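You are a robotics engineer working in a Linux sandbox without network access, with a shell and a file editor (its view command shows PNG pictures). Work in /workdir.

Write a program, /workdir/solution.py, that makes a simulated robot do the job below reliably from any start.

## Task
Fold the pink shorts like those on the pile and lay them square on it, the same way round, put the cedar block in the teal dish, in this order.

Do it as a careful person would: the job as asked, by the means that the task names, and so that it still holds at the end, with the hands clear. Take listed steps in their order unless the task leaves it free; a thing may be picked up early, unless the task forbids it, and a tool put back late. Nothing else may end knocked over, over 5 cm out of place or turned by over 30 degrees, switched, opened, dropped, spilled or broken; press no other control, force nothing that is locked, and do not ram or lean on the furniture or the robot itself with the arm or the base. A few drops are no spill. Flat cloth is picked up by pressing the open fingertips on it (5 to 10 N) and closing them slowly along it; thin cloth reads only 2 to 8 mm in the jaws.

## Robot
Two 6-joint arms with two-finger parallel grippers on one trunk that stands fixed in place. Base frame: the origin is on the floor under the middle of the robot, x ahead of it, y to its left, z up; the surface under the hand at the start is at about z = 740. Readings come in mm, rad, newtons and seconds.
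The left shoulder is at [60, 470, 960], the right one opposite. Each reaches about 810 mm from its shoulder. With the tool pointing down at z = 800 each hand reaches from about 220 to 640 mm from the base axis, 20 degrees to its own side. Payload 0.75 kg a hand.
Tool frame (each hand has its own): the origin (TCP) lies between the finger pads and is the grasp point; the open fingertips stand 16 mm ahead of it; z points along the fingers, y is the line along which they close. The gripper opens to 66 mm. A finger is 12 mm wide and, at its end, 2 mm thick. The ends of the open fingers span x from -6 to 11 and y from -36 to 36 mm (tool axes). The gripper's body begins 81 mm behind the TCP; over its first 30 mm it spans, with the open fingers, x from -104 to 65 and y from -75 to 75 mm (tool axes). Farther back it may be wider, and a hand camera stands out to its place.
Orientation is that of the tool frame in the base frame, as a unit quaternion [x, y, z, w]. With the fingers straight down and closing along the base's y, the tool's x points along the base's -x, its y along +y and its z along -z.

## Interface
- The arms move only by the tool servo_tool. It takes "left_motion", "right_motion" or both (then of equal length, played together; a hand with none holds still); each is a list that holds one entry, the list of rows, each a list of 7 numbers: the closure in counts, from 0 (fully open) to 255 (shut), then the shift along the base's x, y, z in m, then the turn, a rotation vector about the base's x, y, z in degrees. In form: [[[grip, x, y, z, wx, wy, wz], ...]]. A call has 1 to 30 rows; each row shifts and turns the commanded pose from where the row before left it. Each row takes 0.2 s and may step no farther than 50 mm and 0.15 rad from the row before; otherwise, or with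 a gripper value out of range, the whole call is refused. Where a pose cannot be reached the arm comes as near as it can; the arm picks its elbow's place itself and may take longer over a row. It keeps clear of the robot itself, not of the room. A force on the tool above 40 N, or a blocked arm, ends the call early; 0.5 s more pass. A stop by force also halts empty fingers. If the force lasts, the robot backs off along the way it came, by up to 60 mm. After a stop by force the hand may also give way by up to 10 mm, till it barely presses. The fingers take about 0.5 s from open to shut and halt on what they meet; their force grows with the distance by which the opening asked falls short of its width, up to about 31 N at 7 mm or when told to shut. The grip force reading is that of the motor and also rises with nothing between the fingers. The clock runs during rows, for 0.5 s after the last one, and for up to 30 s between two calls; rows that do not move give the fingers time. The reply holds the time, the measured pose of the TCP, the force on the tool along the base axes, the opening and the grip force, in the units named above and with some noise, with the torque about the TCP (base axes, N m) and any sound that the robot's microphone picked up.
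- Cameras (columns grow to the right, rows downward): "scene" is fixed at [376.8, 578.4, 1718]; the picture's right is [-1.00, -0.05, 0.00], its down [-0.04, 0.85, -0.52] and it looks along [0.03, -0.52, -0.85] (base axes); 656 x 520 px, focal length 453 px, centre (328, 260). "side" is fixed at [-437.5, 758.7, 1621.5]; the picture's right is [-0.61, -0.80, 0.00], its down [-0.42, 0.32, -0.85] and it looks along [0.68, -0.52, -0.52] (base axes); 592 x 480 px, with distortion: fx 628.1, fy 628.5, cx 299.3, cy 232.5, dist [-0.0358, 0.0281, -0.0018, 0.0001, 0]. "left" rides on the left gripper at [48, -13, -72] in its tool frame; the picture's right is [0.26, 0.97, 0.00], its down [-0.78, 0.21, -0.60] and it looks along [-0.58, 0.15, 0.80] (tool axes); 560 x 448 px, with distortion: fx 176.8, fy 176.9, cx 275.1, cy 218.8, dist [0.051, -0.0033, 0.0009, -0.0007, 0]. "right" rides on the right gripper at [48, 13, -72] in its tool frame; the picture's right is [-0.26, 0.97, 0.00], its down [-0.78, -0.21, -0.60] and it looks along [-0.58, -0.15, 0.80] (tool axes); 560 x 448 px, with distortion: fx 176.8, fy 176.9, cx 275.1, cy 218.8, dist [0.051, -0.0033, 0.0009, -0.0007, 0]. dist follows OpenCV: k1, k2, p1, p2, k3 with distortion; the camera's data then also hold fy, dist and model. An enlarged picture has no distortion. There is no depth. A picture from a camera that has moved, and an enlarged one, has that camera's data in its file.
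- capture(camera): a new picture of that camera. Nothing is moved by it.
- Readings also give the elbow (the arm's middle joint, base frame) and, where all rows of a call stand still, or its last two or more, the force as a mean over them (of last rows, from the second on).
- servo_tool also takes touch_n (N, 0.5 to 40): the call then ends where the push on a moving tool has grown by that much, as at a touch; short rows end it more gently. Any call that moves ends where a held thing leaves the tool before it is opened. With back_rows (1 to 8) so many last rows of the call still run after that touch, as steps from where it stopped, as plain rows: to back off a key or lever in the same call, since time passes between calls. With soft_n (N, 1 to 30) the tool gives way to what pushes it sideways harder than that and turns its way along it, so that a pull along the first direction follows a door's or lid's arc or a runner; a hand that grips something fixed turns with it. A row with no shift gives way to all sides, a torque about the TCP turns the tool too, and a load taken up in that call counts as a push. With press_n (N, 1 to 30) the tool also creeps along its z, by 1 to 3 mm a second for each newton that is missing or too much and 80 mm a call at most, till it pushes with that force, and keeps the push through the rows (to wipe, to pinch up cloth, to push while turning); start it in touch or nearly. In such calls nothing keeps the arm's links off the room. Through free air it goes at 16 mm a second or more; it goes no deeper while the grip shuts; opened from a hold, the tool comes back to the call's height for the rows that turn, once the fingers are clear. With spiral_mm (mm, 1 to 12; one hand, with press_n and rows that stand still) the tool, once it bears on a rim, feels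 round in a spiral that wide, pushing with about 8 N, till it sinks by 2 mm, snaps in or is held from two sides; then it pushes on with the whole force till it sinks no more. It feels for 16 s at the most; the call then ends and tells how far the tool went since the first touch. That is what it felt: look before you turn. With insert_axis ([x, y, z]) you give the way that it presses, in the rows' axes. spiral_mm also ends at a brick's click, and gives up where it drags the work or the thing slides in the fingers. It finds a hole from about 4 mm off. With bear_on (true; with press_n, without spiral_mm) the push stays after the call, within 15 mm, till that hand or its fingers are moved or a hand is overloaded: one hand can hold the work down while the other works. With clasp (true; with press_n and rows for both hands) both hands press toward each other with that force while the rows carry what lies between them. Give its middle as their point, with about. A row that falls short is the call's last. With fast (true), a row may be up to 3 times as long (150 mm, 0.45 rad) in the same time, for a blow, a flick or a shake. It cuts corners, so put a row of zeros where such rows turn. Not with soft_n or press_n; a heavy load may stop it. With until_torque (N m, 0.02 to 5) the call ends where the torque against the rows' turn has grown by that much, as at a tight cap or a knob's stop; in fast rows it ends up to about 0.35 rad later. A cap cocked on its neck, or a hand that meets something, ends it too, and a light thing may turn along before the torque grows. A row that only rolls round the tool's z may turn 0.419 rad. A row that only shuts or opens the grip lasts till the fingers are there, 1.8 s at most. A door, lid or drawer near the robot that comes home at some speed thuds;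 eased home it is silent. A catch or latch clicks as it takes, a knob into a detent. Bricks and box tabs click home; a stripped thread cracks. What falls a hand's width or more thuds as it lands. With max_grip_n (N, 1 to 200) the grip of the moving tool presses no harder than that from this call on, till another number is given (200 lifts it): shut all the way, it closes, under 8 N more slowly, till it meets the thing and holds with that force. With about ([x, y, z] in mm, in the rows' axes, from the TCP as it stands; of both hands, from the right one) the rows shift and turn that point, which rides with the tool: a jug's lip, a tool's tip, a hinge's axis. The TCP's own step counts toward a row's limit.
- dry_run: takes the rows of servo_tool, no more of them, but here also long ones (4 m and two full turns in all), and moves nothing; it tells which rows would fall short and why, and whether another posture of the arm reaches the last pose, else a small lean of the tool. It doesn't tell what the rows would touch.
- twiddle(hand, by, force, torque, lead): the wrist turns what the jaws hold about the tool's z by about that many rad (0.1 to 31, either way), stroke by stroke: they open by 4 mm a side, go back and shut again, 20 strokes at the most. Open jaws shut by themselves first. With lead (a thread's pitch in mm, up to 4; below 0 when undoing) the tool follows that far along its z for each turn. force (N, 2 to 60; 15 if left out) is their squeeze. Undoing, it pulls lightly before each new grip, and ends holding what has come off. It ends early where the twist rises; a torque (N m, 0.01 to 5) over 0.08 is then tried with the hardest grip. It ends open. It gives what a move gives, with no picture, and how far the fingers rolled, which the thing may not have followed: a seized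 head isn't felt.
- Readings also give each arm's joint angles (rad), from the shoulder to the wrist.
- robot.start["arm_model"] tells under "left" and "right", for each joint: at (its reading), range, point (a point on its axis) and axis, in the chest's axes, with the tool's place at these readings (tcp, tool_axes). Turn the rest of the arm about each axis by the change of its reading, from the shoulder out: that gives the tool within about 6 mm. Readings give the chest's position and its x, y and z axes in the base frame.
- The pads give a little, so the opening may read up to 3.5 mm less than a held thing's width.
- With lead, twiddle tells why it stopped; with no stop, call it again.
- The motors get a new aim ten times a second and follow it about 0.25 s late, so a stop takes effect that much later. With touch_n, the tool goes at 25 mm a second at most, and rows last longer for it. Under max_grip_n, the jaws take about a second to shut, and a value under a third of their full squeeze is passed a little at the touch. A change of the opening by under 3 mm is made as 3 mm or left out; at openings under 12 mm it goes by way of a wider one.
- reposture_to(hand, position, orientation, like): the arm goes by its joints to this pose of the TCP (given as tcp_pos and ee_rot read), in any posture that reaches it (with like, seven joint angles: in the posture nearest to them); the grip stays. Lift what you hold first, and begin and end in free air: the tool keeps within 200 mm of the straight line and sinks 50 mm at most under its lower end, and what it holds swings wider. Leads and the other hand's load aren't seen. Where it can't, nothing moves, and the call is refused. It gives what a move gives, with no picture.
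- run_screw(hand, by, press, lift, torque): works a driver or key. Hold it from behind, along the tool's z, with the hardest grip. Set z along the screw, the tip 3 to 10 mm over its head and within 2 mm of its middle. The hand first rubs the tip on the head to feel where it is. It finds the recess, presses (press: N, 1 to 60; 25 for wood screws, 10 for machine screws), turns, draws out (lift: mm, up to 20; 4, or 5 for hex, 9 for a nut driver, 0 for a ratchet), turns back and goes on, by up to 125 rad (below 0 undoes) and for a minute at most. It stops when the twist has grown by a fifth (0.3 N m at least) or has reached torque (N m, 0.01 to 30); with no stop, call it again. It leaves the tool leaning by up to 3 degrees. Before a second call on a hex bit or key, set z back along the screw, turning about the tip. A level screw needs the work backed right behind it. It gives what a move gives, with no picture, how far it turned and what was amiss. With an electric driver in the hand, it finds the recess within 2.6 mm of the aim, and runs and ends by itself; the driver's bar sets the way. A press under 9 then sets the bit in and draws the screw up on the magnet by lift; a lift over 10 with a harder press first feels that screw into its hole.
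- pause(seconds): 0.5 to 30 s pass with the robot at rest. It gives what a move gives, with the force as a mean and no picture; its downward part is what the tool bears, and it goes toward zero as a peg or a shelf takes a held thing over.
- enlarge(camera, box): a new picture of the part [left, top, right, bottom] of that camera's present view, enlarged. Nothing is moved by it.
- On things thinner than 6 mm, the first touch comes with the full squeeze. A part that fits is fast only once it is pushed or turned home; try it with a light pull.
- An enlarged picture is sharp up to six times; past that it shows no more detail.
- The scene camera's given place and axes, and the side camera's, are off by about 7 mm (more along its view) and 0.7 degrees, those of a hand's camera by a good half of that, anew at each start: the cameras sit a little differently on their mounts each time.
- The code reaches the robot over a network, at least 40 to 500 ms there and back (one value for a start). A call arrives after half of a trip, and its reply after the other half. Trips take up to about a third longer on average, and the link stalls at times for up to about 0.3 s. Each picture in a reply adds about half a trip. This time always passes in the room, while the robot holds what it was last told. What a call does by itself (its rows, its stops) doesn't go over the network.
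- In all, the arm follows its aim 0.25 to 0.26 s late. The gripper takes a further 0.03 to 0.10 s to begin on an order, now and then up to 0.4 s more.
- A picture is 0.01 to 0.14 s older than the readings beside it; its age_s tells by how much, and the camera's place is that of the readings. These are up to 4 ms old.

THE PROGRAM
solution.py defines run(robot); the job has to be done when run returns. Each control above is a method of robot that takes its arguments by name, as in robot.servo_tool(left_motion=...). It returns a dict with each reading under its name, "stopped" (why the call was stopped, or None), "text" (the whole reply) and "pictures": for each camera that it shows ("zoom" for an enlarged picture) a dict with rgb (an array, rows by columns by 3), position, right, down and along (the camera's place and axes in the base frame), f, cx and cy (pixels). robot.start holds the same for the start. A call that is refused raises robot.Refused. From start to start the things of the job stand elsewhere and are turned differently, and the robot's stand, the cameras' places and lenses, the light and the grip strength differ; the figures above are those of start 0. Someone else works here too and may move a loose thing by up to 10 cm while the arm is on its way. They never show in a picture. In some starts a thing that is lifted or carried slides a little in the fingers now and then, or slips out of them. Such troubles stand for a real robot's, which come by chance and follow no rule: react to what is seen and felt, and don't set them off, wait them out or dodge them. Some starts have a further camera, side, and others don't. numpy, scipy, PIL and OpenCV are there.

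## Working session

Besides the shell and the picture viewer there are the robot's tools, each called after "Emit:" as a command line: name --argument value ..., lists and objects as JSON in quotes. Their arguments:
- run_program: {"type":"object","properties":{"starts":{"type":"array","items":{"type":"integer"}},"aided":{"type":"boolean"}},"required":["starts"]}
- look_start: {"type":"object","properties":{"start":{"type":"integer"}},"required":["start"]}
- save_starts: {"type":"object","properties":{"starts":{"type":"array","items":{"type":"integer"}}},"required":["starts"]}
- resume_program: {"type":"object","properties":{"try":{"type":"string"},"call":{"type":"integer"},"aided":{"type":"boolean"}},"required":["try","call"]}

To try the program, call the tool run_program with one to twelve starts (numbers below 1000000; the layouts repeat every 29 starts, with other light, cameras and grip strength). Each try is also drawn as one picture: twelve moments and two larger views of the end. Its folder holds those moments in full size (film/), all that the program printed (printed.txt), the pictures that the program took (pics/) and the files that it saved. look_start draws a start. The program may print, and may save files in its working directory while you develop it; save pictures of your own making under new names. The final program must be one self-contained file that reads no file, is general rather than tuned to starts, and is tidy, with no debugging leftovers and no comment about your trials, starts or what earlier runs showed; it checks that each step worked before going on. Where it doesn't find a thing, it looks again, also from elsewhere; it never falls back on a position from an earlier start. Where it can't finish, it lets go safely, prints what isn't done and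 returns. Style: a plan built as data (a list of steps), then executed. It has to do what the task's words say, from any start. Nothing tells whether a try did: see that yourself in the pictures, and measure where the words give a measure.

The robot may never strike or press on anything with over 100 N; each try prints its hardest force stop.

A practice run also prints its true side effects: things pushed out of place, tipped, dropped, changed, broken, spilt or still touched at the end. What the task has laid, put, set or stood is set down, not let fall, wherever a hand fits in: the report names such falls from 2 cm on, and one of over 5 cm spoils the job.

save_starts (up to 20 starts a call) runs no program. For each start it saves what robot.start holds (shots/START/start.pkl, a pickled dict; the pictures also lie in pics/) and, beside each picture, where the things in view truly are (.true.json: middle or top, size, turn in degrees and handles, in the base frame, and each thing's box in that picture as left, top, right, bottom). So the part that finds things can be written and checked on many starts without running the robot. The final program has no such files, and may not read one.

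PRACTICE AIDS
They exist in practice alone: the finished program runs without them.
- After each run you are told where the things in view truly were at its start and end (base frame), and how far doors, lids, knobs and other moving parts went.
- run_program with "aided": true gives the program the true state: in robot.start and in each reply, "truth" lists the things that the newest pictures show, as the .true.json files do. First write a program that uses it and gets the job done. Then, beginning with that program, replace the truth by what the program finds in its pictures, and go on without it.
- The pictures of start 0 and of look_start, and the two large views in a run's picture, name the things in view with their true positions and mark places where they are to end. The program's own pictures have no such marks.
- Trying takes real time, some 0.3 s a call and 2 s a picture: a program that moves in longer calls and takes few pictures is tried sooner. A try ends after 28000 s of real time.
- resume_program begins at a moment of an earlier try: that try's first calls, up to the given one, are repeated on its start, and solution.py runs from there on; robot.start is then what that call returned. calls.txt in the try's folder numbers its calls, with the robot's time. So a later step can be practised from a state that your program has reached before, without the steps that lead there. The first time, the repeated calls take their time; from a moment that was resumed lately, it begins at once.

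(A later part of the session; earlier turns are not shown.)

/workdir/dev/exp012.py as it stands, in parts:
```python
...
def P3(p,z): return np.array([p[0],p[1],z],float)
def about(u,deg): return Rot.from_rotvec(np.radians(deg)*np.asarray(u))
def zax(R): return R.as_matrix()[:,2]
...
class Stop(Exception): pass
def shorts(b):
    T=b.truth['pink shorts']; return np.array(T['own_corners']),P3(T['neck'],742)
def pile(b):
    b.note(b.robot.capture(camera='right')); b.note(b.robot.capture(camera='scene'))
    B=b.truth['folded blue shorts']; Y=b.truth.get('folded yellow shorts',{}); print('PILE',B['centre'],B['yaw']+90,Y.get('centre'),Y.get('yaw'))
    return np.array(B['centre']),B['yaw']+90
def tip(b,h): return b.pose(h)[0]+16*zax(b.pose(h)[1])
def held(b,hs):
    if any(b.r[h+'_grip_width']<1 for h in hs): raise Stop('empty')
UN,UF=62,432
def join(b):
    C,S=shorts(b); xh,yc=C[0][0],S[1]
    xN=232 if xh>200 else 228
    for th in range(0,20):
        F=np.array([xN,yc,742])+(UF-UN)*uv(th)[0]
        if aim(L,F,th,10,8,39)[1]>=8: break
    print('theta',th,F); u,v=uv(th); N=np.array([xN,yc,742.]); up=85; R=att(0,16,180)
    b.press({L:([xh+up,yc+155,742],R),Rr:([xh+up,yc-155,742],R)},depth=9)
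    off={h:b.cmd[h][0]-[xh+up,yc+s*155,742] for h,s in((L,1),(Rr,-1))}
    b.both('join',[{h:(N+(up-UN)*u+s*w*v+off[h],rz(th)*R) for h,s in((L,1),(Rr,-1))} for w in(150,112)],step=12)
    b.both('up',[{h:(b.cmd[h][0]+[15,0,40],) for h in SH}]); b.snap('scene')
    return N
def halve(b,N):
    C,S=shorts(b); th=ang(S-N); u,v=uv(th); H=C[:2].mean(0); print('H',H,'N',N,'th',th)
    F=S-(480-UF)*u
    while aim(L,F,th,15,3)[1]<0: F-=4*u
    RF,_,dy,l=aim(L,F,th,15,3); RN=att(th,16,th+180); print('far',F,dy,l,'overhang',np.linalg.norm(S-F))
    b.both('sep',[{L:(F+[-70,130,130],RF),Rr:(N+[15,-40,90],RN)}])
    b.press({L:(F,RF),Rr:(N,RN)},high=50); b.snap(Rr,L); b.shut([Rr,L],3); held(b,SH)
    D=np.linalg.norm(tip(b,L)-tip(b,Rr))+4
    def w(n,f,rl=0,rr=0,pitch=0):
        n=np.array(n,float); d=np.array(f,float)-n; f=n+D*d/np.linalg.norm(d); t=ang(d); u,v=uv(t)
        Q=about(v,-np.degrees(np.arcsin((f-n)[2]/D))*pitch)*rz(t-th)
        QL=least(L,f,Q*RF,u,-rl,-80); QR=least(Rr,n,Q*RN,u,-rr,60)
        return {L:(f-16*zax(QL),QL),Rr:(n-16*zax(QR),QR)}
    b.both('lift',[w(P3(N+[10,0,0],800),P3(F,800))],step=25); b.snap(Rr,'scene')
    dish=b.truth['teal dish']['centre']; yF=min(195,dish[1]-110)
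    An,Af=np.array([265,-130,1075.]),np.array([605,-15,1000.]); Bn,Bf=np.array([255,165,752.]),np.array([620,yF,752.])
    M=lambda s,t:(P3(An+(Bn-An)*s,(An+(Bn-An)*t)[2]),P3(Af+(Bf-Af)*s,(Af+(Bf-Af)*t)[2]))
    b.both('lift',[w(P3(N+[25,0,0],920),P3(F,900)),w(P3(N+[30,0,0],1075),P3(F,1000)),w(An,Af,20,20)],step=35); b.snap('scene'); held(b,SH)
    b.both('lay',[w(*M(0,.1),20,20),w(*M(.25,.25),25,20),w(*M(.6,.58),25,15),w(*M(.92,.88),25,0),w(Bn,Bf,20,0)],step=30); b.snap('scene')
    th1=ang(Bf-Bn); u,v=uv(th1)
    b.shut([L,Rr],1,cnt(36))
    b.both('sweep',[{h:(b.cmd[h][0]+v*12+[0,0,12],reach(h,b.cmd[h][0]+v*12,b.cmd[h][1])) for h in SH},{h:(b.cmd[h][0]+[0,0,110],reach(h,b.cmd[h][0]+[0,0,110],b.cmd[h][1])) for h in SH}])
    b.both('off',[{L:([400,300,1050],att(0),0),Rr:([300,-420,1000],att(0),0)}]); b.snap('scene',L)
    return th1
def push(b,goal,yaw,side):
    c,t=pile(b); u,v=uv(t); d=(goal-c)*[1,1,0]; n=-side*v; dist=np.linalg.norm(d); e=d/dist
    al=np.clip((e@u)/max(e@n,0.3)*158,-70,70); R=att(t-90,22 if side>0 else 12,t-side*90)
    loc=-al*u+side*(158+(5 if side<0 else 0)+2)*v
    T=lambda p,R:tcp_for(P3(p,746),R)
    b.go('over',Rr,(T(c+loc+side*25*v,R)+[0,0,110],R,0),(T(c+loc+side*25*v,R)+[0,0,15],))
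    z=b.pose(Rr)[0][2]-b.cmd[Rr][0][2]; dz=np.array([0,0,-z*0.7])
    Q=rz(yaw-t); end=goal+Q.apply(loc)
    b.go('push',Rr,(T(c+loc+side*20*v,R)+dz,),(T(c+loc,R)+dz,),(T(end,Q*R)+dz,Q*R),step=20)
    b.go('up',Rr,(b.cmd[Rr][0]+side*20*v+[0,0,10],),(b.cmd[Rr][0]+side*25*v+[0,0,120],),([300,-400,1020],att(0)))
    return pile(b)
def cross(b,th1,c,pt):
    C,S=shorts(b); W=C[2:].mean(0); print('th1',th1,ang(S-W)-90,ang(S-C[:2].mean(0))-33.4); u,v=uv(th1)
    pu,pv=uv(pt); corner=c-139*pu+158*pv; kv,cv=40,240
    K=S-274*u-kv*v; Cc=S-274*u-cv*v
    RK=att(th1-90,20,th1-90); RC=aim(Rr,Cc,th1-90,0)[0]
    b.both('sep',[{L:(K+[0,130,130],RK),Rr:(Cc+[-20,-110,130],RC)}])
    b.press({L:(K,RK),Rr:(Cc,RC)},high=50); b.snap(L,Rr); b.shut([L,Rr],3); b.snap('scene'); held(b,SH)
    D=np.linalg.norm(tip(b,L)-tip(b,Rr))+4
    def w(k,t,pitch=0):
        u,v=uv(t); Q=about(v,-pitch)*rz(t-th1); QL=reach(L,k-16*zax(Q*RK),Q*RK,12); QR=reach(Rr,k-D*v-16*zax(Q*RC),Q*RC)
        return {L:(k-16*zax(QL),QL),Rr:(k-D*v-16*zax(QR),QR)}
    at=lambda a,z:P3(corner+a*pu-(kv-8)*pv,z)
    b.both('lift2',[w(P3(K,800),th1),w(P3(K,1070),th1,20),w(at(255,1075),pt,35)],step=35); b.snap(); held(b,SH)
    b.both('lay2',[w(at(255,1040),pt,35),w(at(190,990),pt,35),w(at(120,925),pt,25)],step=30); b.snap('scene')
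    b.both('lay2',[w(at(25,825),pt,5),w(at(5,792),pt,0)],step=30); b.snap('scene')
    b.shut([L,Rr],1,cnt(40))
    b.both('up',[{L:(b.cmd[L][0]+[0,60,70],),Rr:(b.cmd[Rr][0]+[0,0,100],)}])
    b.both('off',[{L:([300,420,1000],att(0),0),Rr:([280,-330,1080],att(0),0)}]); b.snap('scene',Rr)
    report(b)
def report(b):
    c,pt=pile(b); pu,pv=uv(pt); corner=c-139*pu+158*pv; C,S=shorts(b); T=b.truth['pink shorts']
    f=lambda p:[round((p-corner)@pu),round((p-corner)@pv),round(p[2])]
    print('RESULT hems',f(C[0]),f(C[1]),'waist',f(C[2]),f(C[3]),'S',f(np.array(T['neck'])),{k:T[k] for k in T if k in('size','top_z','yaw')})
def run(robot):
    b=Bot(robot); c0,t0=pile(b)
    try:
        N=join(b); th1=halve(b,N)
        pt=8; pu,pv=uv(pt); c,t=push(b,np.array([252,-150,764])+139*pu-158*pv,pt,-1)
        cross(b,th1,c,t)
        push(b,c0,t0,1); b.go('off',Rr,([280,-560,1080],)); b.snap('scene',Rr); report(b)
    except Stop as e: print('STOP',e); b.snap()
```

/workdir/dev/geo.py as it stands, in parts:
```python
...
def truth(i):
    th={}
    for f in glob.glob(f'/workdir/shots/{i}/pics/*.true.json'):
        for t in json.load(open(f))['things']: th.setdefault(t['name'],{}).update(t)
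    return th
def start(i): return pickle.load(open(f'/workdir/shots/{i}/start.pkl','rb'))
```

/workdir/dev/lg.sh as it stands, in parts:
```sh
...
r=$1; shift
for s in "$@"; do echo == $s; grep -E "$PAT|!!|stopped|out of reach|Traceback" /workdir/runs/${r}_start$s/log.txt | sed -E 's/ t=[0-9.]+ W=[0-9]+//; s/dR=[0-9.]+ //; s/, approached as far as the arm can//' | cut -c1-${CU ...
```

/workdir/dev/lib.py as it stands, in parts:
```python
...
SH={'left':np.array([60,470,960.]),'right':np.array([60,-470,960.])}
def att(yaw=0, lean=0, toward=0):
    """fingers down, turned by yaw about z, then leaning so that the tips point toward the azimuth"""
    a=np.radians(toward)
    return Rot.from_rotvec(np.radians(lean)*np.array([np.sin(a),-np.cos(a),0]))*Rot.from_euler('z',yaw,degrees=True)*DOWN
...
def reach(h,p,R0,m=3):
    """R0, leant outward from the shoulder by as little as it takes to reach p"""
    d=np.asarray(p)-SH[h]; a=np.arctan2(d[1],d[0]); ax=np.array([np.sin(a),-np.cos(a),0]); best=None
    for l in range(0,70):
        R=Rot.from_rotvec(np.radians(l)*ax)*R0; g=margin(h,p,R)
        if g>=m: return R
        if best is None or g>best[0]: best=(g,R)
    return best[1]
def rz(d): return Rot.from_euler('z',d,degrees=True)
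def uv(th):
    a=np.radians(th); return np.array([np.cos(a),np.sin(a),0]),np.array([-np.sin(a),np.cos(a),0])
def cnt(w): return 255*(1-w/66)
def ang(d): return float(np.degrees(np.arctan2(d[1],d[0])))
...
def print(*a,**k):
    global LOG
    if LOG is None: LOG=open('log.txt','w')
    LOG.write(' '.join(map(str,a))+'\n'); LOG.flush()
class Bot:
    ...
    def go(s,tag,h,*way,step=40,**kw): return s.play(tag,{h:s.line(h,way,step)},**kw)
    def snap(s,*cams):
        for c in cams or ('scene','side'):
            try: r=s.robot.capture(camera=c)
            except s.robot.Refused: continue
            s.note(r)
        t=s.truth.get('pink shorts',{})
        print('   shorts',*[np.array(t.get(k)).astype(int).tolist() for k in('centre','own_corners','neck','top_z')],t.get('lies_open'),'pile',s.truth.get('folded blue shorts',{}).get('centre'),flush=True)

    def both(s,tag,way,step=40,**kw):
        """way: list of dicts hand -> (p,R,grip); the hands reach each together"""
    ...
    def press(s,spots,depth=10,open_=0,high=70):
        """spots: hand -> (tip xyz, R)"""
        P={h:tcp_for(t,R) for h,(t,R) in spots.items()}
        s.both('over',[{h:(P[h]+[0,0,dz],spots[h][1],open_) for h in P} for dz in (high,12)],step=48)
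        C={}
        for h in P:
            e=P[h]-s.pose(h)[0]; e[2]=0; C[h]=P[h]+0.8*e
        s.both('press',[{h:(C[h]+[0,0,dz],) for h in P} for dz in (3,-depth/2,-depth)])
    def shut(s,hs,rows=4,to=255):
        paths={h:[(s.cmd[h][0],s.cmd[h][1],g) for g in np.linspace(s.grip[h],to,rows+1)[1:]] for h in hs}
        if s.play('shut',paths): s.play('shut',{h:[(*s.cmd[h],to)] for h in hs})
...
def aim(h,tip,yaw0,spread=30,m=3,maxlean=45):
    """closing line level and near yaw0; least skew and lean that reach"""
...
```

View /workdir/dev/v.png

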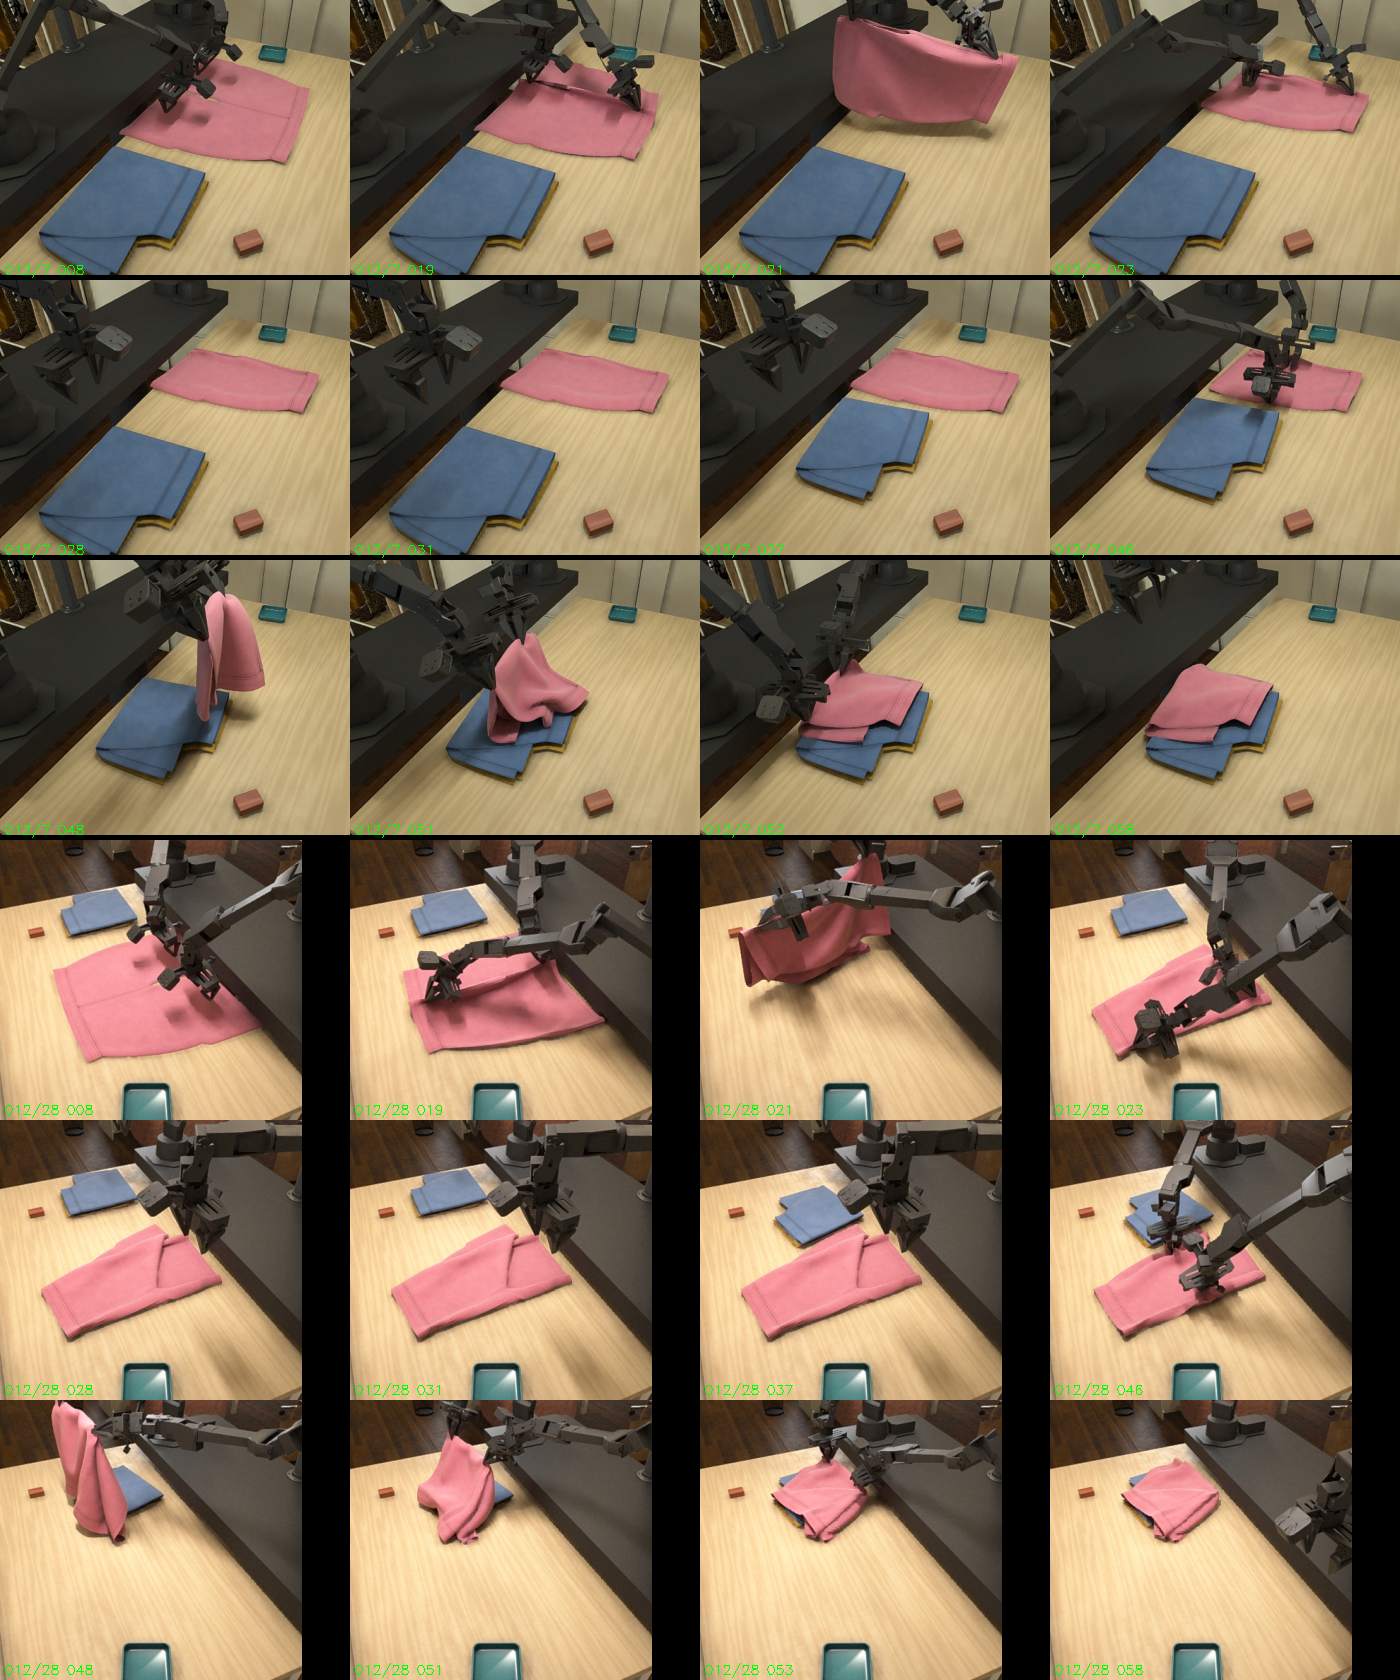

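```bash
cd /workdir; for s in 7 28; do echo == $s; grep -E '^(   shorts|lift|lay|sweep)' runs/012_start$s/log.txt | sed -E 's/ t=[0-9.]+ W=[0-9]+//; s/dR=[0-9.]+ //; s/ pile.*//; s/, /,/g' | cut -c1-130; done; grep -n "D2\|RK\|RC\|K=\|C=" runs/007_start7/solution.py | cut -c1-220
```

```text
== 7
   shorts [414,48,742] [[173,-230,734],[169,309,707],[643,256,745],[658,-140,749]] [659,57,743] 756 0.96
   shorts [416,48,742] [[173,-230,734],[168,313,713],[646,253,745],[658,-142,749]] [663,54,743] 756 0.97
lift r p=[244,32,798] c=[246,40,815] F=[0,1,-7] w=4.1 g=8.2  
lift l p=[610,57,787] c=[618,58,812] F=[12,-14,-9] w=4.5 g=33.0  
   shorts [417,42,748] [[170,-205,726],[167,275,718],[647,219,746],[653,-128,749]] [665,50,783] 796 0.87
lift r p=[273,-124,1085] c=[269,-128,1090] F=[12,16,5] w=4.1 g=7.5  
lift l p=[608,-4,992] c=[611,-3,1003] F=[-12,14,1] w=4.3 g=33.1  
   shorts [420,-78,921] [[175,-123,828],[180,-91,821],[619,16,813],[629,-46,801]] [666,6,988] 1081 0.14
lay r p=[261,153,768] c=[260,156,764] F=[-6,-12,7] w=4.2 g=8.6  
lay l p=[626,191,765] c=[630,201,763] F=[-2,-1,4] w=4.5 g=32.7  
   shorts [438,80,747] [[188,-83,744],[197,-31,741],[666,46,741],[673,4,747]] [683,189,760] 771 0.5
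sweep r p=[255,152,851] c=[260,156,874] F=[0,2,-7] w=36.1 g=0.1  
sweep l p=[625,205,850] c=[630,201,873] F=[0,0,-7] w=36.5 g=0.0  
   shorts [438,81,746] [[188,-83,744],[197,-31,741],[666,46,741],[673,2,747]] [682,192,761] 765 0.53
   shorts [440,80,746] [[191,-85,746],[199,-32,741],[666,46,741],[674,3,747]] [682,192,761] 764 0.52
   shorts [440,78,747] [[223,-87,750],[211,-28,742],[654,46,741],[657,-1,748]] [660,189,762] 779 0.48
lift2 r p=[505,-325,1086] c=[499,-334,1088] F=[12,6,4] w=7.6 g=18.1  
lift2 l p=[454,-139,1067] c=[454,-133,1078] F=[-7,17,-1] w=7.6 g=27.9  
   shorts [485,-187,962] [[499,-324,857],[455,-218,815],[441,-155,838],[502,-251,848]] [589,-160,850] 1090 0.1
lay2 r p=[373,-357,945] c=[369,-362,940] F=[8,4,0] w=7.6 g=17.3  
lay2 l p=[329,-162,929] c=[326,-162,936] F=[-6,20,-1] w=7.6 g=27.6  
   shorts [378,-211,835] [[418,-352,774],[441,-226,785],[406,-170,773],[463,-274,773]] [513,-114,775] 949 0.17
lay2 r p=[268,-380,820] c=[263,-384,808] F=[2,1,5] w=7.6 g=17.4  
lay2 l p=[228,-180,803] c=[221,-185,806] F=[-4,18,4] w=7.6 g=28.0  
   shorts [323,-216,784] [[413,-354,776],[438,-225,787],[405,-170,773],[471,-273,781]] [452,-85,769] 825 0.28
   shorts [322,-215,781] [[413,-354,776],[437,-224,787],[405,-170,773],[471,-273,781]] [453,-85,765] 810 0.3
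   shorts [321,-366,780] [[405,-514,776],[434,-382,788],[407,-329,773],[467,-425,781]] [454,-241,755] 810 0.3
== 28
   shorts [406,38,742] [[155,-231,742],[155,310,743],[639,239,745],[644,-156,749]] [652,40,743] 756 0.97
   shorts [408,38,743] [[155,-231,742],[155,310,743],[644,236,745],[644,-159,749]] [655,37,743] 756 0.98
lift r p=[240,32,797] c=[242,40,815] F=[1,4,-8] w=2.0 g=28.9  
lift l p=[607,43,785] c=[613,42,811] F=[12,-13,-9] w=4.3 g=29.1  
   shorts [415,33,747] [[158,-218,746],[172,285,755],[654,203,747],[646,-147,753]] [661,35,781] 793 0.89
lift r p=[274,-122,1084] c=[269,-128,1090] F=[11,15,4] w=2.0 g=29.0  
lift l p=[605,-10,994] c=[609,-4,1003] F=[-14,15,0] w=4.3 g=29.2  
   shorts [439,-71,880] [[250,-176,742],[185,-70,820],[621,6,814],[680,-17,805]] [663,0,993] 1076 0.15
lay r p=[258,150,762] c=[260,156,764] F=[-3,-10,6] w=2.0 g=28.5  
lay l p=[624,195,763] c=[628,200,762] F=[-6,1,6] w=4.3 g=29.2  
   shorts [462,59,749] [[272,-169,744],[201,-52,742],[667,50,741],[714,14,750]] [682,199,758] 783 0.56
sweep r p=[256,151,848] c=[260,156,874] F=[0,2,-7] w=35.9 g=0.1  
sweep l p=[624,202,850] c=[628,200,872] F=[1,-1,-6] w=36.3 g=0.1  
   shorts [462,58,749] [[272,-169,743],[201,-52,742],[667,50,741],[715,12,750]] [684,201,759] 783 0.57
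   shorts [464,59,749] [[275,-161,741],[202,-52,742],[667,50,741],[715,12,750]] [684,201,759] 784 0.56
   shorts [463,59,749] [[302,-154,742],[202,-48,743],[665,49,741],[707,14,751]] [669,202,767] 784 0.53
lift2 r p=[520,-332,1082] c=[518,-333,1088] F=[12,4,4] w=5.1 g=5.5  
lift2 l p=[468,-134,1065] c=[466,-132,1076] F=[-7,16,1] w=3.9 g=3.6  
   shorts [496,-187,918] [[504,-363,907],[450,-15,746],[475,-72,741],[555,-303,796]] [541,-161,798] 1091 0.14
lay2 r p=[389,-365,938] c=[389,-365,940] F=[9,3,-1] w=5.1 g=4.6  
lay2 l p=[340,-164,930] c=[339,-165,935] F=[-2,9,1] w=3.5 g=2.7  
   shorts [425,-199,819] [[400,-382,773],[437,-18,742],[466,-69,743],[554,-295,762]] [532,-126,761] 947 0.28
lay2 r p=[286,-390,815] c=[284,-392,808] F=[2,0,5] w=4.7 g=4.2  
lay2 l p=[241,-188,805] c=[234,-192,805] F=[1,-2,4] w=4.3 g=4.5  
   shorts [369,-209,780] [[400,-382,773],[419,-17,741],[464,-73,741],[546,-291,781]] [488,-112,797] 827 0.38
   shorts [370,-208,778] [[400,-382,773],[419,-17,741],[464,-73,741],[545,-291,781]] [492,-111,793] 811 0.39
   shorts [398,-377,775] [[392,-561,773],[484,-209,741],[518,-265,741],[554,-488,781]] [535,-298,789] 807 0.39
32:    K=Sn-278*u-40*v; C=Sn-278*u-250*v; yaw=TH-90*sg
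```

```bash
cd /workdir; for s in 7 28 10; do ls runs/012_start$s/pics | grep right.png | tr '\n' ' '; echo; done; python3 dev/mv.py right 3 460 012_start7:2 012_start28:2 012_start10:2 012_start7:3 012_start28:3 012_start10:3; grep -E '^(lift|shut) r' runs/012_start10/log.txt | cut -c1-130 | head -4
```

```text
000_right.png 001_right.png 013_right.png 018_right.png 030_right.png 036_right.png 043_right.png 059_right.png 060_right.png 062_right.png 068_right.png 072_right.png 073_right.png 
000_right.png 001_right.png 013_right.png 018_right.png 030_right.png 036_right.png 043_right.png 059_right.png 060_right.png 062_right.png 068_right.png 072_right.png 073_right.png 
000_right.png 001_right.png 013_right.png 018_right.png 030_right.png 036_right.png 043_right.png 
shut r t=21.0 W=124 p=[238, -54, 760] c=[236, -55, 749] dR=1.4 F=[1, 1, 14] w=7.5 g=9.4  
lift r t=22.7 W=147 p=[243, -65, 806] c=[246, -59, 815] dR=1.4 F=[1, -1, -6] w=3.6 g=28.1  
lift r t=25.9 W=178 p=[272, -123, 1084] c=[269, -128, 1090] dR=0.7 F=[10, 14, 3] w=3.6 g=28.1  
shut r t=30.7 W=218 p=[264, 95, 842] c=[260, 156, 764] dR=17.6 F=[-2, -3, 3] w=35.7 g=0.1  
```

View /workdir/dev/v.png

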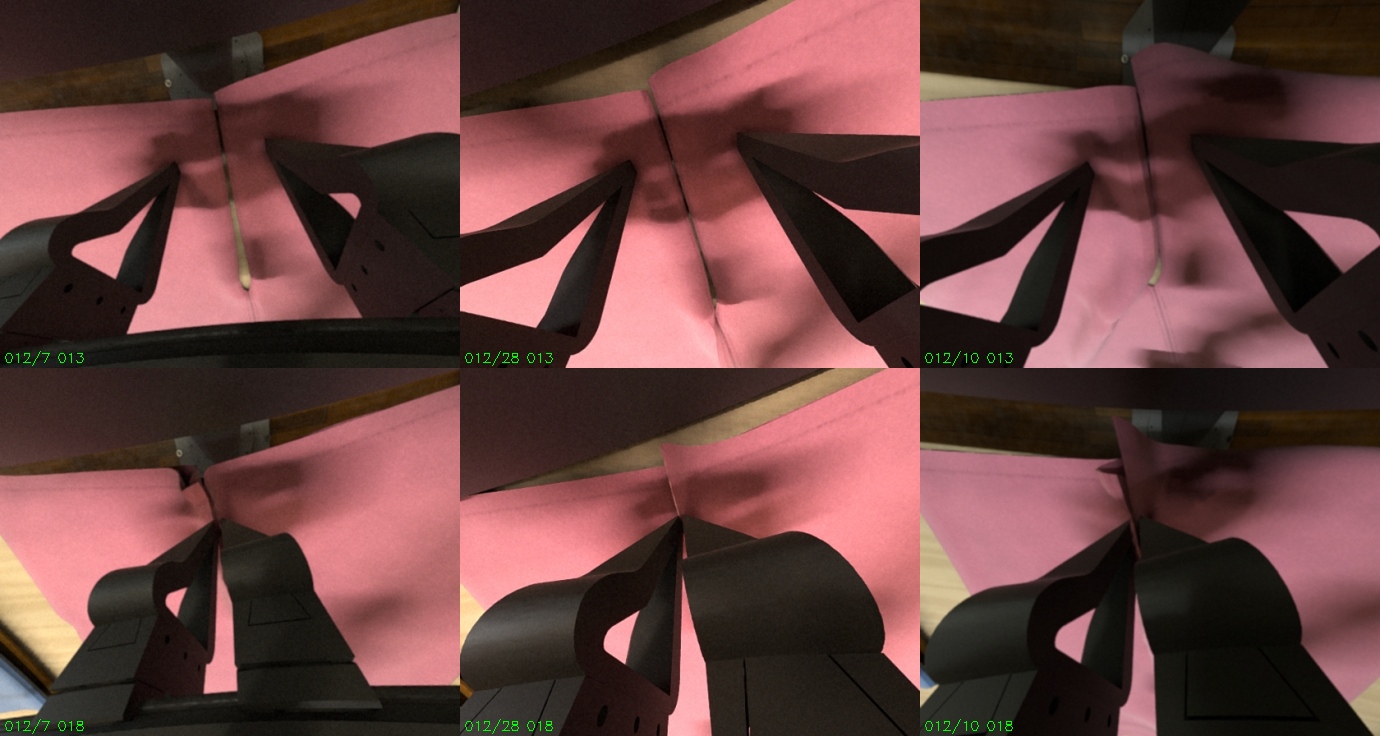

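```bash
cd /workdir; grep -m2 "out of reach" runs/012_start10/log.txt | cut -c1-330; python3 - <<'E'
import sys; sys.path.insert(0,'dev')
from geo import *
s=start(7); m=s['arm_model']['left']
print(type(m), m.keys() if isinstance(m,dict) else '')
for k,v in m.items():
    if isinstance(v,list) and isinstance(v[0],dict):
        for j in v: print(j)
    else: print(k,v)
print([ (j['range']) for j in s['arm_model']['right']['joints']])
print([k for k in s])
E
```

```text
lay l t=29.3 W=208 p=[604, 142, 835] c=[604, 142, 835] dR=0.0 F=[0, -1, 2] w=3.9 g=28.0  left hand out of reach, approached as far as the arm can: row 13 (row 13: joint 6 at its end (1 is at the shoulder); short by 18.0 mm and 0.017 rad)
lay r t=29.3 W=208 p=[264, 93, 842] c=[260, 156, 764] dR=18.1 F=[-2, -4, 2] w=3.6 g=27.3  left hand out of reach, approached as far as the arm can: row 13 (row 13: joint 6 at its end (1 is at the shoulder); short by 18.0 mm and 0.017 rad)
<class 'dict'> dict_keys(['at', 'range', 'point', 'axis', 'slides', 'tcp', 'tool_axes'])
at [0.74473, 0.27384, 0.0, 1.43623, 0.00052, 1.4488, 0.74002]
range [[-3.05433, 3.05433], [-1.81514, 1.22173], [0.0, 0.0], [0.03491, 3.10669], [-3.05433, 3.05433], [-1.8326, 2.19911], [-3.05433, 3.05433]]
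point [[60.0, 470.0, -48.1], [60.0, 470.0, 0.0], [60.0, 470.0, 0.0], [161.8, 376.2, 272.7], [307.4, 241.9, 245.0], [380.2, 174.8, 231.1], [378.9, 176.0, 126.4]]
axis [[0.0, 0.0, -1.0], [0.6778, 0.7353, 0.0], [0.0, 0.0, 0.0], [0.6778, 0.7353, 0.0], [-0.7282, 0.6712, 0.1388], [0.6777, 0.7353, -0.0006], [0.0131, -0.0113, 0.9999]]
slides [False, False, False, False, False, False, False]
tcp [377.7, 177.0, 31.4]
tool_axes [[-0.9999, 0.0038, 0.0123], [0.0039, 0.9999, 0.0112], [-0.0123, 0.0113, -0.9999]]Traceback (most recent call last):
  File "<stdin>", line 9, in <module>
KeyError: 'joints'
```

```bash
cd /workdir; cat >> dev/lib.py <<'E'

def room(h,tip,M):
    """how far (mm or the like) the arm is from its limits with the fingertips at tip; M: (...,3,3)"""
    z=M[...,2]; w=np.asarray(tip,float)-215.7*z-SH[h]; d=np.linalg.norm(w,axis=-1); az=np.arctan2(w[...,1],w[...,0])
    al=np.arctan2(np.hypot(w[...,0],w[...,1]),w[...,2])-np.arccos(np.clip((305.8**2+d*d-300**2)/(2*305.8*d),-1,1))
    el=305.8*np.stack([np.sin(al)*np.cos(az),np.sin(al)*np.sin(az),np.cos(al)],-1); f=w-el; f/=np.linalg.norm(f,axis=-1,keepdims=True)
    side=np.stack([-np.sin(az),np.cos(az),0*az],-1); dot=lambda a,b:(a*b).sum(-1)
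    bend=np.arccos(np.clip(dot(f,z),-1,1)); j5=np.arctan2(dot(z,side),dot(z,np.cross(side,f)))
    n=np.cross(f,z); j7=np.arctan2(dot(np.cross(n,M[...,1]),z),dot(n,M[...,1]))
    return np.min([585-d,(1.40-al)*300,(2.1-bend)*200,(bend-0.15)*200,(1.9-abs(j5))*100,(2.9-abs(j7))*100],axis=0)
def fit(h,tip,R0,cheap,dear,ratio=3,m=6,span=(60,45)):
    """R0 turned as little as it takes to reach tip, rather about the axis cheap than about dear"""
    a,b=np.meshgrid(np.arange(-span[0],span[0]+1,2.),np.arange(-span[1],span[1]+1,1.5)); a,b=a.ravel(),b.ravel()
    Q=Rot.from_rotvec(np.radians(a)[:,None]*cheap)*Rot.from_rotvec(np.radians(b)[:,None]*dear)*R0
    g=room(h,tip,Q.as_matrix()); i=np.argmin(np.hypot(a,ratio*b)+10*np.maximum(0,m-g))
    if g[i]<0 or abs(b[i])>8: print('   fit',h,np.round(tip),a[i],b[i],round(g[i]))
    return Q[i]
E
python3 - <<'E'
import re
s=open('/workdir/dev/exp012.py').read()
a=s.index('UN,UF='); b=s.index('def push'); c=s.index('def cross'); d=s.index('def report')
new1='''UN,UF=62,432
def join(b):
    C,S=shorts(b); xh,yc=C[0][0],S[1]
    N=np.array([232,min(yc,45),742.])
    for th in range(0,22):
        if aim(L,N+(UF-UN)*uv(th)[0],th,10,8,36)[1]>=8: break
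    th=max(th,min(8,(yc-N[1])/6))
    print('theta',th); u,v=uv(th); up=85; R=att(0,16,180)
    b.press({L:([xh+up,yc+155,742],R),Rr:([xh+up,yc-155,742],R)},depth=9)
    off={h:b.cmd[h][0]-[xh+up,yc+s*155,742] for h,s in((L,1),(Rr,-1))}
    b.both('join',[{h:(N+(up-UN)*u+s*w*v+off[h],rz(th)*R) for h,s in((L,1),(Rr,-1))} for w in(150,98 if b.start in(33,7,37,10) else 114)],step=12)
    b.both('up',[{h:(b.cmd[h][0]+[15,0,40],) for h in SH}]); b.snap('scene')
    return N
def halve(b,N):
    C,S=shorts(b); th=ang(S-N); u,v=uv(th); H=C[:2].mean(0); print('H',H,'N',N,'th',th)
    F=S-(480-UF)*u
    while aim(L,F,th,15,3)[1]<0: F-=4*u
    RF,_,dy,l=aim(L,F,th,15,3); RN=att(th,16,th+180); print('far',F,dy,l,'overhang',np.linalg.norm(S-F))
    b.both('sep',[{L:(F+[-70,130,130],RF),Rr:(N+[15,-40,90],RN)}])
    b.press({L:(F,RF),Rr:(N,RN)},high=50); b.snap(Rr,L); b.shut([Rr,L],8); held(b,[L])
    D=np.linalg.norm(tip(b,L)-tip(b,Rr))+4
    def w(n,f,rl=0,rr=0):
        n=np.array(n,float); d=np.array(f,float)-n; f=n+D*d/np.linalg.norm(d); t=ang(d); u,v=uv(t); Q=rz(t-th)
        QL=fit(L,f,about(u,-rl)*Q*RF,u,v); QR=fit(Rr,n,about(u,-rr)*Q*RN,u,v)
        return {L:(f-16*zax(QL),QL),Rr:(n-16*zax(QR),QR)}
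    for k in range(4):
        b.both('test',[w(P3(N+[5,0,0],815),P3(F,800))],step=20); b.snap(Rr,'scene')
        if b.r['right_grip_width']>3: break
        b.both('back',[w(P3(N,750),P3(F,770))],step=25); b.shut([Rr],2,0); b.go('up',Rr,(b.cmd[Rr][0]+[0,0,40],))
        b.press({Rr:(N,RN)},high=30); b.snap(Rr); b.shut([Rr],8)
    else: raise Stop('legs')
    dish=b.truth['teal dish']['centre']; yF=min(205,dish[1]-110)
    An,Af=np.array([255,-190,1003.]),np.array([570,-35,940.]); Bn,Bf=np.array([255,178,754.]),np.array([620,yF,754.])
    M=lambda s,t:(P3(An+(Bn-An)*s,(An+(Bn-An)*t)[2]),P3(Af+(Bf-Af)*s,(Af+(Bf-Af)*t)[2]))
    b.both('lift',[w(P3(N+[20,0,0],920),P3(F,880)),w(P3(N+[25,0,0],1045),P3(F,975)),w(An+[0,0,42],Af+[0,0,35],25,20)],step=35); b.snap('scene'); held(b,SH)
    b.both('lay',[w(*M(0,0),25,20),w(*M(.25,.2),30,20),w(*M(.55,.58),30,15),w(*M(.85,.93),25,0),w(Bn,Bf,22,0)],step=30); b.snap('scene')
    th1=ang(Bf-Bn); u,v=uv(th1)
    b.shut([L,Rr],1,cnt(36))
    b.both('sweep',[{h:(b.cmd[h][0]+v*12+[0,0,12],reach(h,b.cmd[h][0]+v*12,b.cmd[h][1])) for h in SH},{h:(b.cmd[h][0]+[0,0,110],reach(h,b.cmd[h][0]+[0,0,110],b.cmd[h][1])) for h in SH}])
    b.both('off',[{L:([380,120,1060],att(0),0),Rr:([300,-420,1000],att(0),0)}]); b.snap('scene',L)
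    return th1
'''
new2='''def cross(b,th1,c,pt):
    C,S=shorts(b); W=C[2:].mean(0); print('th1',th1,ang(S-W)-90,ang(S-C[:2].mean(0))-33.4); u,v=uv(th1)
    pu,pv=uv(pt); corner=c-139*pu+158*pv; kv,cv=38,228
    K=S-280*u-kv*v; Cc=S-280*u-cv*v
    RK=att(th1-90,36,th1-90); RC=fit(Rr,Cc,att(th1-90),u,v)
    b.both('sep',[{L:(K+[0,130,130],RK),Rr:(Cc+[-20,-110,130],RC)}])
    b.press({L:(K,RK),Rr:(Cc,RC)},high=50); b.snap(L,Rr); b.shut([L,Rr],8); b.snap('scene'); held(b,SH)
    D=np.linalg.norm(tip(b,L)-tip(b,Rr))+8
    def w(k,t,pitch=0):
        u,v=uv(t); Q=about(v,-pitch)*rz(t-th1); QL=fit(L,k,Q*RK,v,Q.apply(uv(th1)[0])); QR=fit(Rr,k-D*v,Q*RC,v,Q.apply(uv(th1)[0]))
        return {L:(k-16*zax(QL),QL),Rr:(k-D*v-16*zax(QR),QR)}
    at=lambda a,z:P3(corner+a*pu-(kv+2)*pv,z)
    b.both('lift2',[w(P3(K,800),th1),w(P3(K,1050),th1,25),w(at(235,1060),pt,45)],step=35); b.snap(); held(b,SH)
    b.both('lay2',[w(at(235,1020),pt,45),w(at(190,980),pt,45),w(at(125,915),pt,35)],step=30); b.snap('scene')
    b.both('lay2',[w(at(35,820),pt,10),w(at(10,792),pt,0)],step=30); b.snap('scene')
    b.shut([L,Rr],1,cnt(40))
    b.both('up',[{L:(b.cmd[L][0]+[0,60,70],),Rr:(b.cmd[Rr][0]+[0,0,100],)}])
    b.both('off',[{L:([300,420,1000],att(0),0),Rr:([280,-330,1080],att(0),0)}]); b.snap('scene',Rr)
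    report(b)
'''
s=s[:a]+new1+s[b:c]+new2+s[d:]
s=s.replace("b=Bot(robot); c0,t0=pile(b)","b=Bot(robot); b.go('in',Rr,([330,-470,1020],att(0),0)); c0,t0=pile(b)")
s=s.replace("pt=8; pu,pv=uv(pt); c,t=push(b,np.array([252,-150,764])+139*pu-158*pv,pt,-1)","pt=10; pu,pv=uv(pt); c,t=push(b,np.array([265,-145,764])+139*pu-158*pv,pt-5,-1)")
s=s.replace("        push(b,c0,t0,1); b.go('off',Rr,([280,-560,1080],)); b.snap('scene',Rr); report(b)\n","")
open('/workdir/solution.py','w').write(s)
E
python3 -c "
import solution"
```

```text
(no output)
```

Emit:
run_program --starts '[33,3,7,28,37,8,10,19]' --aided true

```text
start 33: the program ran to its end; ended at 78 s after 55 calls; force stops 0; side effects: fs pile was pushed out of place; picture: runs/013_start33/film.png
truly, at the start (base frame, mm): pink shorts middle [476.0, 90.0, 743.0], its own corners (two of the hem, then the upper outer ends) [[238.0, -227.0, 746.0], [238.0, 407.0, 746.0], [718.0, 289.0, 746.0], [717.0, -105.0, 750.0]], the middle of its top edge [718.0, 90.0, 743.0], 100% lying open; cedar block middle [651.0, -271.0, 751.0], turned -57.0 degrees; teal dish top [627.0, 440.0, 744.0], turned -99.0 degrees; folded blue shorts middle [407.0, -418.0, 764.0], turned -89.0 degrees; folded yellow shorts middle [414.0, -424.0, 748.0], turned -91.0 degrees; teal dish middle [627.0, 440.0, 751.0], turned -99.0 degrees
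truly, at the end (base frame, mm): pink shorts middle [376.0, -234.0, 783.0], its own corners (two of the hem, then the upper outer ends) [[441.0, -372.0, 773.0], [470.0, -347.0, 782.0], [481.0, -279.0, 773.0], [538.0, -307.0, 781.0]], the middle of its top edge [540.0, -115.0, 795.0], 31% lying open; cedar block middle [651.0, -271.0, 751.0], turned -57.0 degrees; teal dish top [627.0, 440.0, 744.0], turned -99.0 degrees; folded blue shorts middle [415.0, -280.0, 764.0], turned -81.0 degrees; folded yellow shorts middle [422.0, -284.0, 748.0], turned -83.0 degrees; teal dish middle [627.0, 440.0, 751.0], turned -99.0 degrees

start 3: the program ran to its end; ended at 102 s after 54 calls; force stops 0; side effects: fs pile was pushed out of place; picture: runs/013_start3/film.png
truly, at the start (base frame, mm): pink shorts middle [426.0, 90.0, 743.0], its own corners (two of the hem, then the upper outer ends) [[188.0, -227.0, 746.0], [188.0, 407.0, 746.0], [668.0, 289.0, 746.0], [667.0, -105.0, 750.0]], the middle of its top edge [668.0, 90.0, 743.0], 100% lying open; cedar block middle [638.0, -433.0, 751.0], turned -116.0 degrees; teal dish top [612.0, 424.0, 744.0], turned -82.0 degrees; folded blue shorts middle [359.0, -423.0, 764.0], turned -89.0 degrees; folded yellow shorts middle [365.0, -428.0, 748.0], turned -92.0 degrees; teal dish middle [612.0, 424.0, 751.0], turned -82.0 degrees
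truly, at the end (base frame, mm): pink shorts middle [346.0, -228.0, 784.0], its own corners (two of the hem, then the upper outer ends) [[417.0, -382.0, 774.0], [443.0, -345.0, 784.0], [454.0, -275.0, 773.0], [488.0, -303.0, 784.0]], the middle of its top edge [491.0, -108.0, 790.0], 29% lying open; cedar block middle [638.0, -433.0, 751.0], turned -116.0 degrees; teal dish top [612.0, 424.0, 744.0], turned -82.0 degrees; folded blue shorts middle [387.0, -280.0, 764.0], turned -82.0 degrees; folded yellow shorts middle [394.0, -285.0, 748.0], turned -85.0 degrees; teal dish middle [612.0, 424.0, 751.0], turned -82.0 degrees

start 7: the program ran to its end; ended at 91 s after 55 calls; force stops 0; side effects: fs pile was pushed out of place; picture: runs/013_start7/film.png
truly, at the start (base frame, mm): pink shorts middle [476.0, 40.0, 743.0], its own corners (two of the hem, then the upper outer ends) [[238.0, -277.0, 746.0], [238.0, 357.0, 746.0], [718.0, 239.0, 746.0], [717.0, -155.0, 750.0]], the middle of its top edge [718.0, 40.0, 743.0], 100% lying open; cedar block middle [646.0, -395.0, 751.0], turned -134.0 degrees; teal dish top [451.0, 439.0, 744.0], turned -82.0 degrees; teal dish middle [451.0, 439.0, 751.0], turned -82.0 degrees; folded blue shorts middle [367.0, -443.0, 764.0], turned -84.0 degrees; folded yellow shorts middle [373.0, -448.0, 748.0], turned -87.0 degrees
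truly, at the end (base frame, mm): pink shorts middle [346.0, -245.0, 785.0], its own corners (two of the hem, then the upper outer ends) [[427.0, -391.0, 773.0], [452.0, -376.0, 788.0], [476.0, -250.0, 773.0], [501.0, -284.0, 781.0]], the middle of its top edge [467.0, -97.0, 790.0], 30% lying open; cedar block middle [646.0, -395.0, 751.0], turned -134.0 degrees; teal dish top [451.0, 439.0, 744.0], turned -82.0 degrees; teal dish middle [451.0, 439.0, 751.0], turned -82.0 degrees; folded blue shorts middle [389.0, -280.0, 764.0], turned -77.0 degrees; folded yellow shorts middle [396.0, -283.0, 748.0], turned -79.0 degrees

start 28: the program ran to its end; ended at 81 s after 54 calls; force stops 0; side effects: fs pile was pushed out of place; picture: runs/013_start28/film.png
truly, at the start (base frame, mm): pink shorts middle [426.0, 40.0, 743.0], its own corners (two of the hem, then the upper outer ends) [[188.0, -277.0, 746.0], [188.0, 357.0, 746.0], [668.0, 239.0, 746.0], [667.0, -155.0, 750.0]], the middle of its top edge [668.0, 40.0, 743.0], 100% lying open; cedar block middle [655.0, -400.0, 751.0], turned 0.0 degrees; teal dish top [550.0, 409.0, 744.0], turned -112.0 degrees; folded blue shorts middle [406.0, -473.0, 764.0], turned -90.0 degrees; teal dish middle [550.0, 409.0, 751.0], turned -112.0 degrees
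truly, at the end (base frame, mm): pink shorts middle [364.0, -240.0, 782.0], its own corners (two of the hem, then the upper outer ends) [[456.0, -380.0, 773.0], [463.0, -356.0, 787.0], [492.0, -261.0, 773.0], [524.0, -314.0, 783.0]], the middle of its top edge [515.0, -119.0, 791.0], 32% lying open; cedar block middle [655.0, -400.0, 751.0], turned 0.0 degrees; teal dish top [550.0, 409.0, 744.0], turned -112.0 degrees; folded blue shorts middle [409.0, -281.0, 764.0], turned -79.0 degrees; teal dish middle [550.0, 409.0, 751.0], turned -112.0 degrees; folded yellow shorts middle [416.0, -285.0, 748.0], turned -81.0 degrees

start 37: the program ran to its end; ended at 91 s after 55 calls; force stops 0; side effects: fs pile was pushed out of place; picture: runs/013_start37/film.png
truly, at the start (base frame, mm): pink shorts middle [426.0, -10.0, 743.0], its own corners (two of the hem, then the upper outer ends) [[188.0, -327.0, 746.0], [188.0, 307.0, 746.0], [668.0, 189.0, 746.0], [667.0, -205.0, 750.0]], the middle of its top edge [668.0, -10.0, 743.0], 100% lying open; cedar block middle [614.0, -477.0, 751.0], turned 45.0 degrees; teal dish top [555.0, 341.0, 744.0], turned -103.0 degrees; teal dish middle [555.0, 341.0, 751.0], turned -103.0 degrees
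truly, at the end (base frame, mm): pink shorts middle [336.0, -213.0, 784.0], its own corners (two of the hem, then the upper outer ends) [[291.0, -388.0, 773.0], [364.0, -101.0, 741.0], [460.0, -146.0, 773.0], [497.0, -238.0, 773.0]], the middle of its top edge [480.0, -216.0, 781.0], 37% lying open; cedar block middle [614.0, -477.0, 751.0], turned 45.0 degrees; teal dish top [555.0, 341.0, 744.0], turned -103.0 degrees; folded blue shorts middle [367.0, -282.0, 764.0], turned -82.0 degrees; folded yellow shorts middle [373.0, -286.0, 748.0], turned -85.0 degrees; teal dish middle [555.0, 341.0, 751.0], turned -103.0 degrees

start 8: the program ran to its end; ended at 89 s after 54 calls; force stops 0; side effects: fs pile was pushed out of place; picture: runs/013_start8/film.png
truly, at the start (base frame, mm): pink shorts middle [426.0, -10.0, 743.0], its own corners (two of the hem, then the upper outer ends) [[188.0, -327.0, 746.0], [188.0, 307.0, 746.0], [668.0, 189.0, 746.0], [667.0, -205.0, 750.0]], the middle of its top edge [668.0, -10.0, 743.0], 100% lying open; cedar block middle [614.0, -477.0, 751.0], turned 45.0 degrees; teal dish top [555.0, 341.0, 744.0], turned -103.0 degrees; teal dish middle [555.0, 341.0, 751.0], turned -103.0 degrees; folded blue shorts middle [333.0, -503.0, 764.0], turned -94.0 degrees
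truly, at the end (base frame, mm): pink shorts middle [367.0, -212.0, 783.0], its own corners (two of the hem, then the upper outer ends) [[422.0, -372.0, 775.0], [428.0, -187.0, 773.0], [475.0, -230.0, 773.0], [532.0, -295.0, 784.0]], the middle of its top edge [506.0, -101.0, 780.0], 32% lying open; cedar block middle [614.0, -477.0, 751.0], turned 45.0 degrees; teal dish top [555.0, 341.0, 744.0], turned -103.0 degrees; folded blue shorts middle [408.0, -284.0, 764.0], turned -81.0 degrees; folded yellow shorts middle [415.0, -289.0, 748.0], turned -84.0 degrees; teal dish middle [555.0, 341.0, 751.0], turned -103.0 degrees

start 10: the program ran to its end; ended at 54 s after 42 calls; force stops 0; side effects: fs shorts is still touched; picture: runs/013_start10/film.png
truly, at the start (base frame, mm): pink shorts middle [476.0, -60.0, 743.0], its own corners (two of the hem, then the upper outer ends) [[238.0, -377.0, 746.0], [238.0, 257.0, 746.0], [718.0, 139.0, 746.0], [717.0, -255.0, 750.0]], the middle of its top edge [718.0, -60.0, 743.0], 100% lying open; cedar block middle [615.0, -551.0, 751.0], turned 141.0 degrees; teal dish top [531.0, 336.0, 744.0], turned -76.0 degrees; folded blue shorts middle [410.0, -549.0, 764.0], turned -85.0 degrees; folded yellow shorts middle [417.0, -554.0, 748.0], turned -88.0 degrees; teal dish middle [531.0, 336.0, 751.0], turned -76.0 degrees
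truly, at the end (base frame, mm): pink shorts middle [311.0, -125.0, 857.0], its own corners (two of the hem, then the upper outer ends) [[186.0, -221.0, 862.0], [224.0, -244.0, 803.0], [363.0, 30.0, 741.0], [475.0, -134.0, 742.0]], the middle of its top edge [450.0, -6.0, 760.0], 22% lying open; cedar block middle [615.0, -551.0, 751.0], turned 141.0 degrees; teal dish top [531.0, 336.0, 744.0], turned -76.0 degrees; teal dish middle [531.0, 336.0, 751.0], turned -76.0 degrees

start 19: the program ran to its end; ended at 79 s after 53 calls; force stops 0; side effects: fs pile was pushed out of place; fs shorts is still touched; picture: runs/013_start19/film.png
truly, at the start (base frame, mm): pink shorts middle [476.0, -60.0, 743.0], its own corners (two of the hem, then the upper outer ends) [[238.0, -377.0, 746.0], [238.0, 257.0, 746.0], [718.0, 139.0, 746.0], [717.0, -255.0, 750.0]], the middle of its top edge [718.0, -60.0, 743.0], 100% lying open; cedar block middle [721.0, -427.0, 751.0], turned -169.0 degrees; teal dish top [585.0, 321.0, 744.0], turned -84.0 degrees; folded blue shorts middle [391.0, -545.0, 764.0], turned -83.0 degrees; folded yellow shorts middle [398.0, -550.0, 748.0], turned -86.0 degrees; teal dish middle [585.0, 321.0, 751.0], turned -84.0 degrees
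truly, at the end (base frame, mm): pink shorts middle [455.0, 108.0, 747.0], its own corners (two of the hem, then the upper outer ends) [[251.0, -70.0, 774.0], [261.0, -70.0, 743.0], [598.0, 172.0, 742.0], [678.0, 32.0, 750.0]], the middle of its top edge [679.0, 225.0, 766.0], 49% lying open; cedar block middle [721.0, -427.0, 751.0], turned -169.0 degrees; teal dish top [585.0, 321.0, 744.0], turned -84.0 degrees; teal dish middle [585.0, 321.0, 751.0], turned -84.0 degrees; folded blue shorts middle [387.0, -277.0, 764.0], turned -72.0 degrees; folded yellow shorts middle [395.0, -280.0, 748.0], turned -74.0 degrees
```

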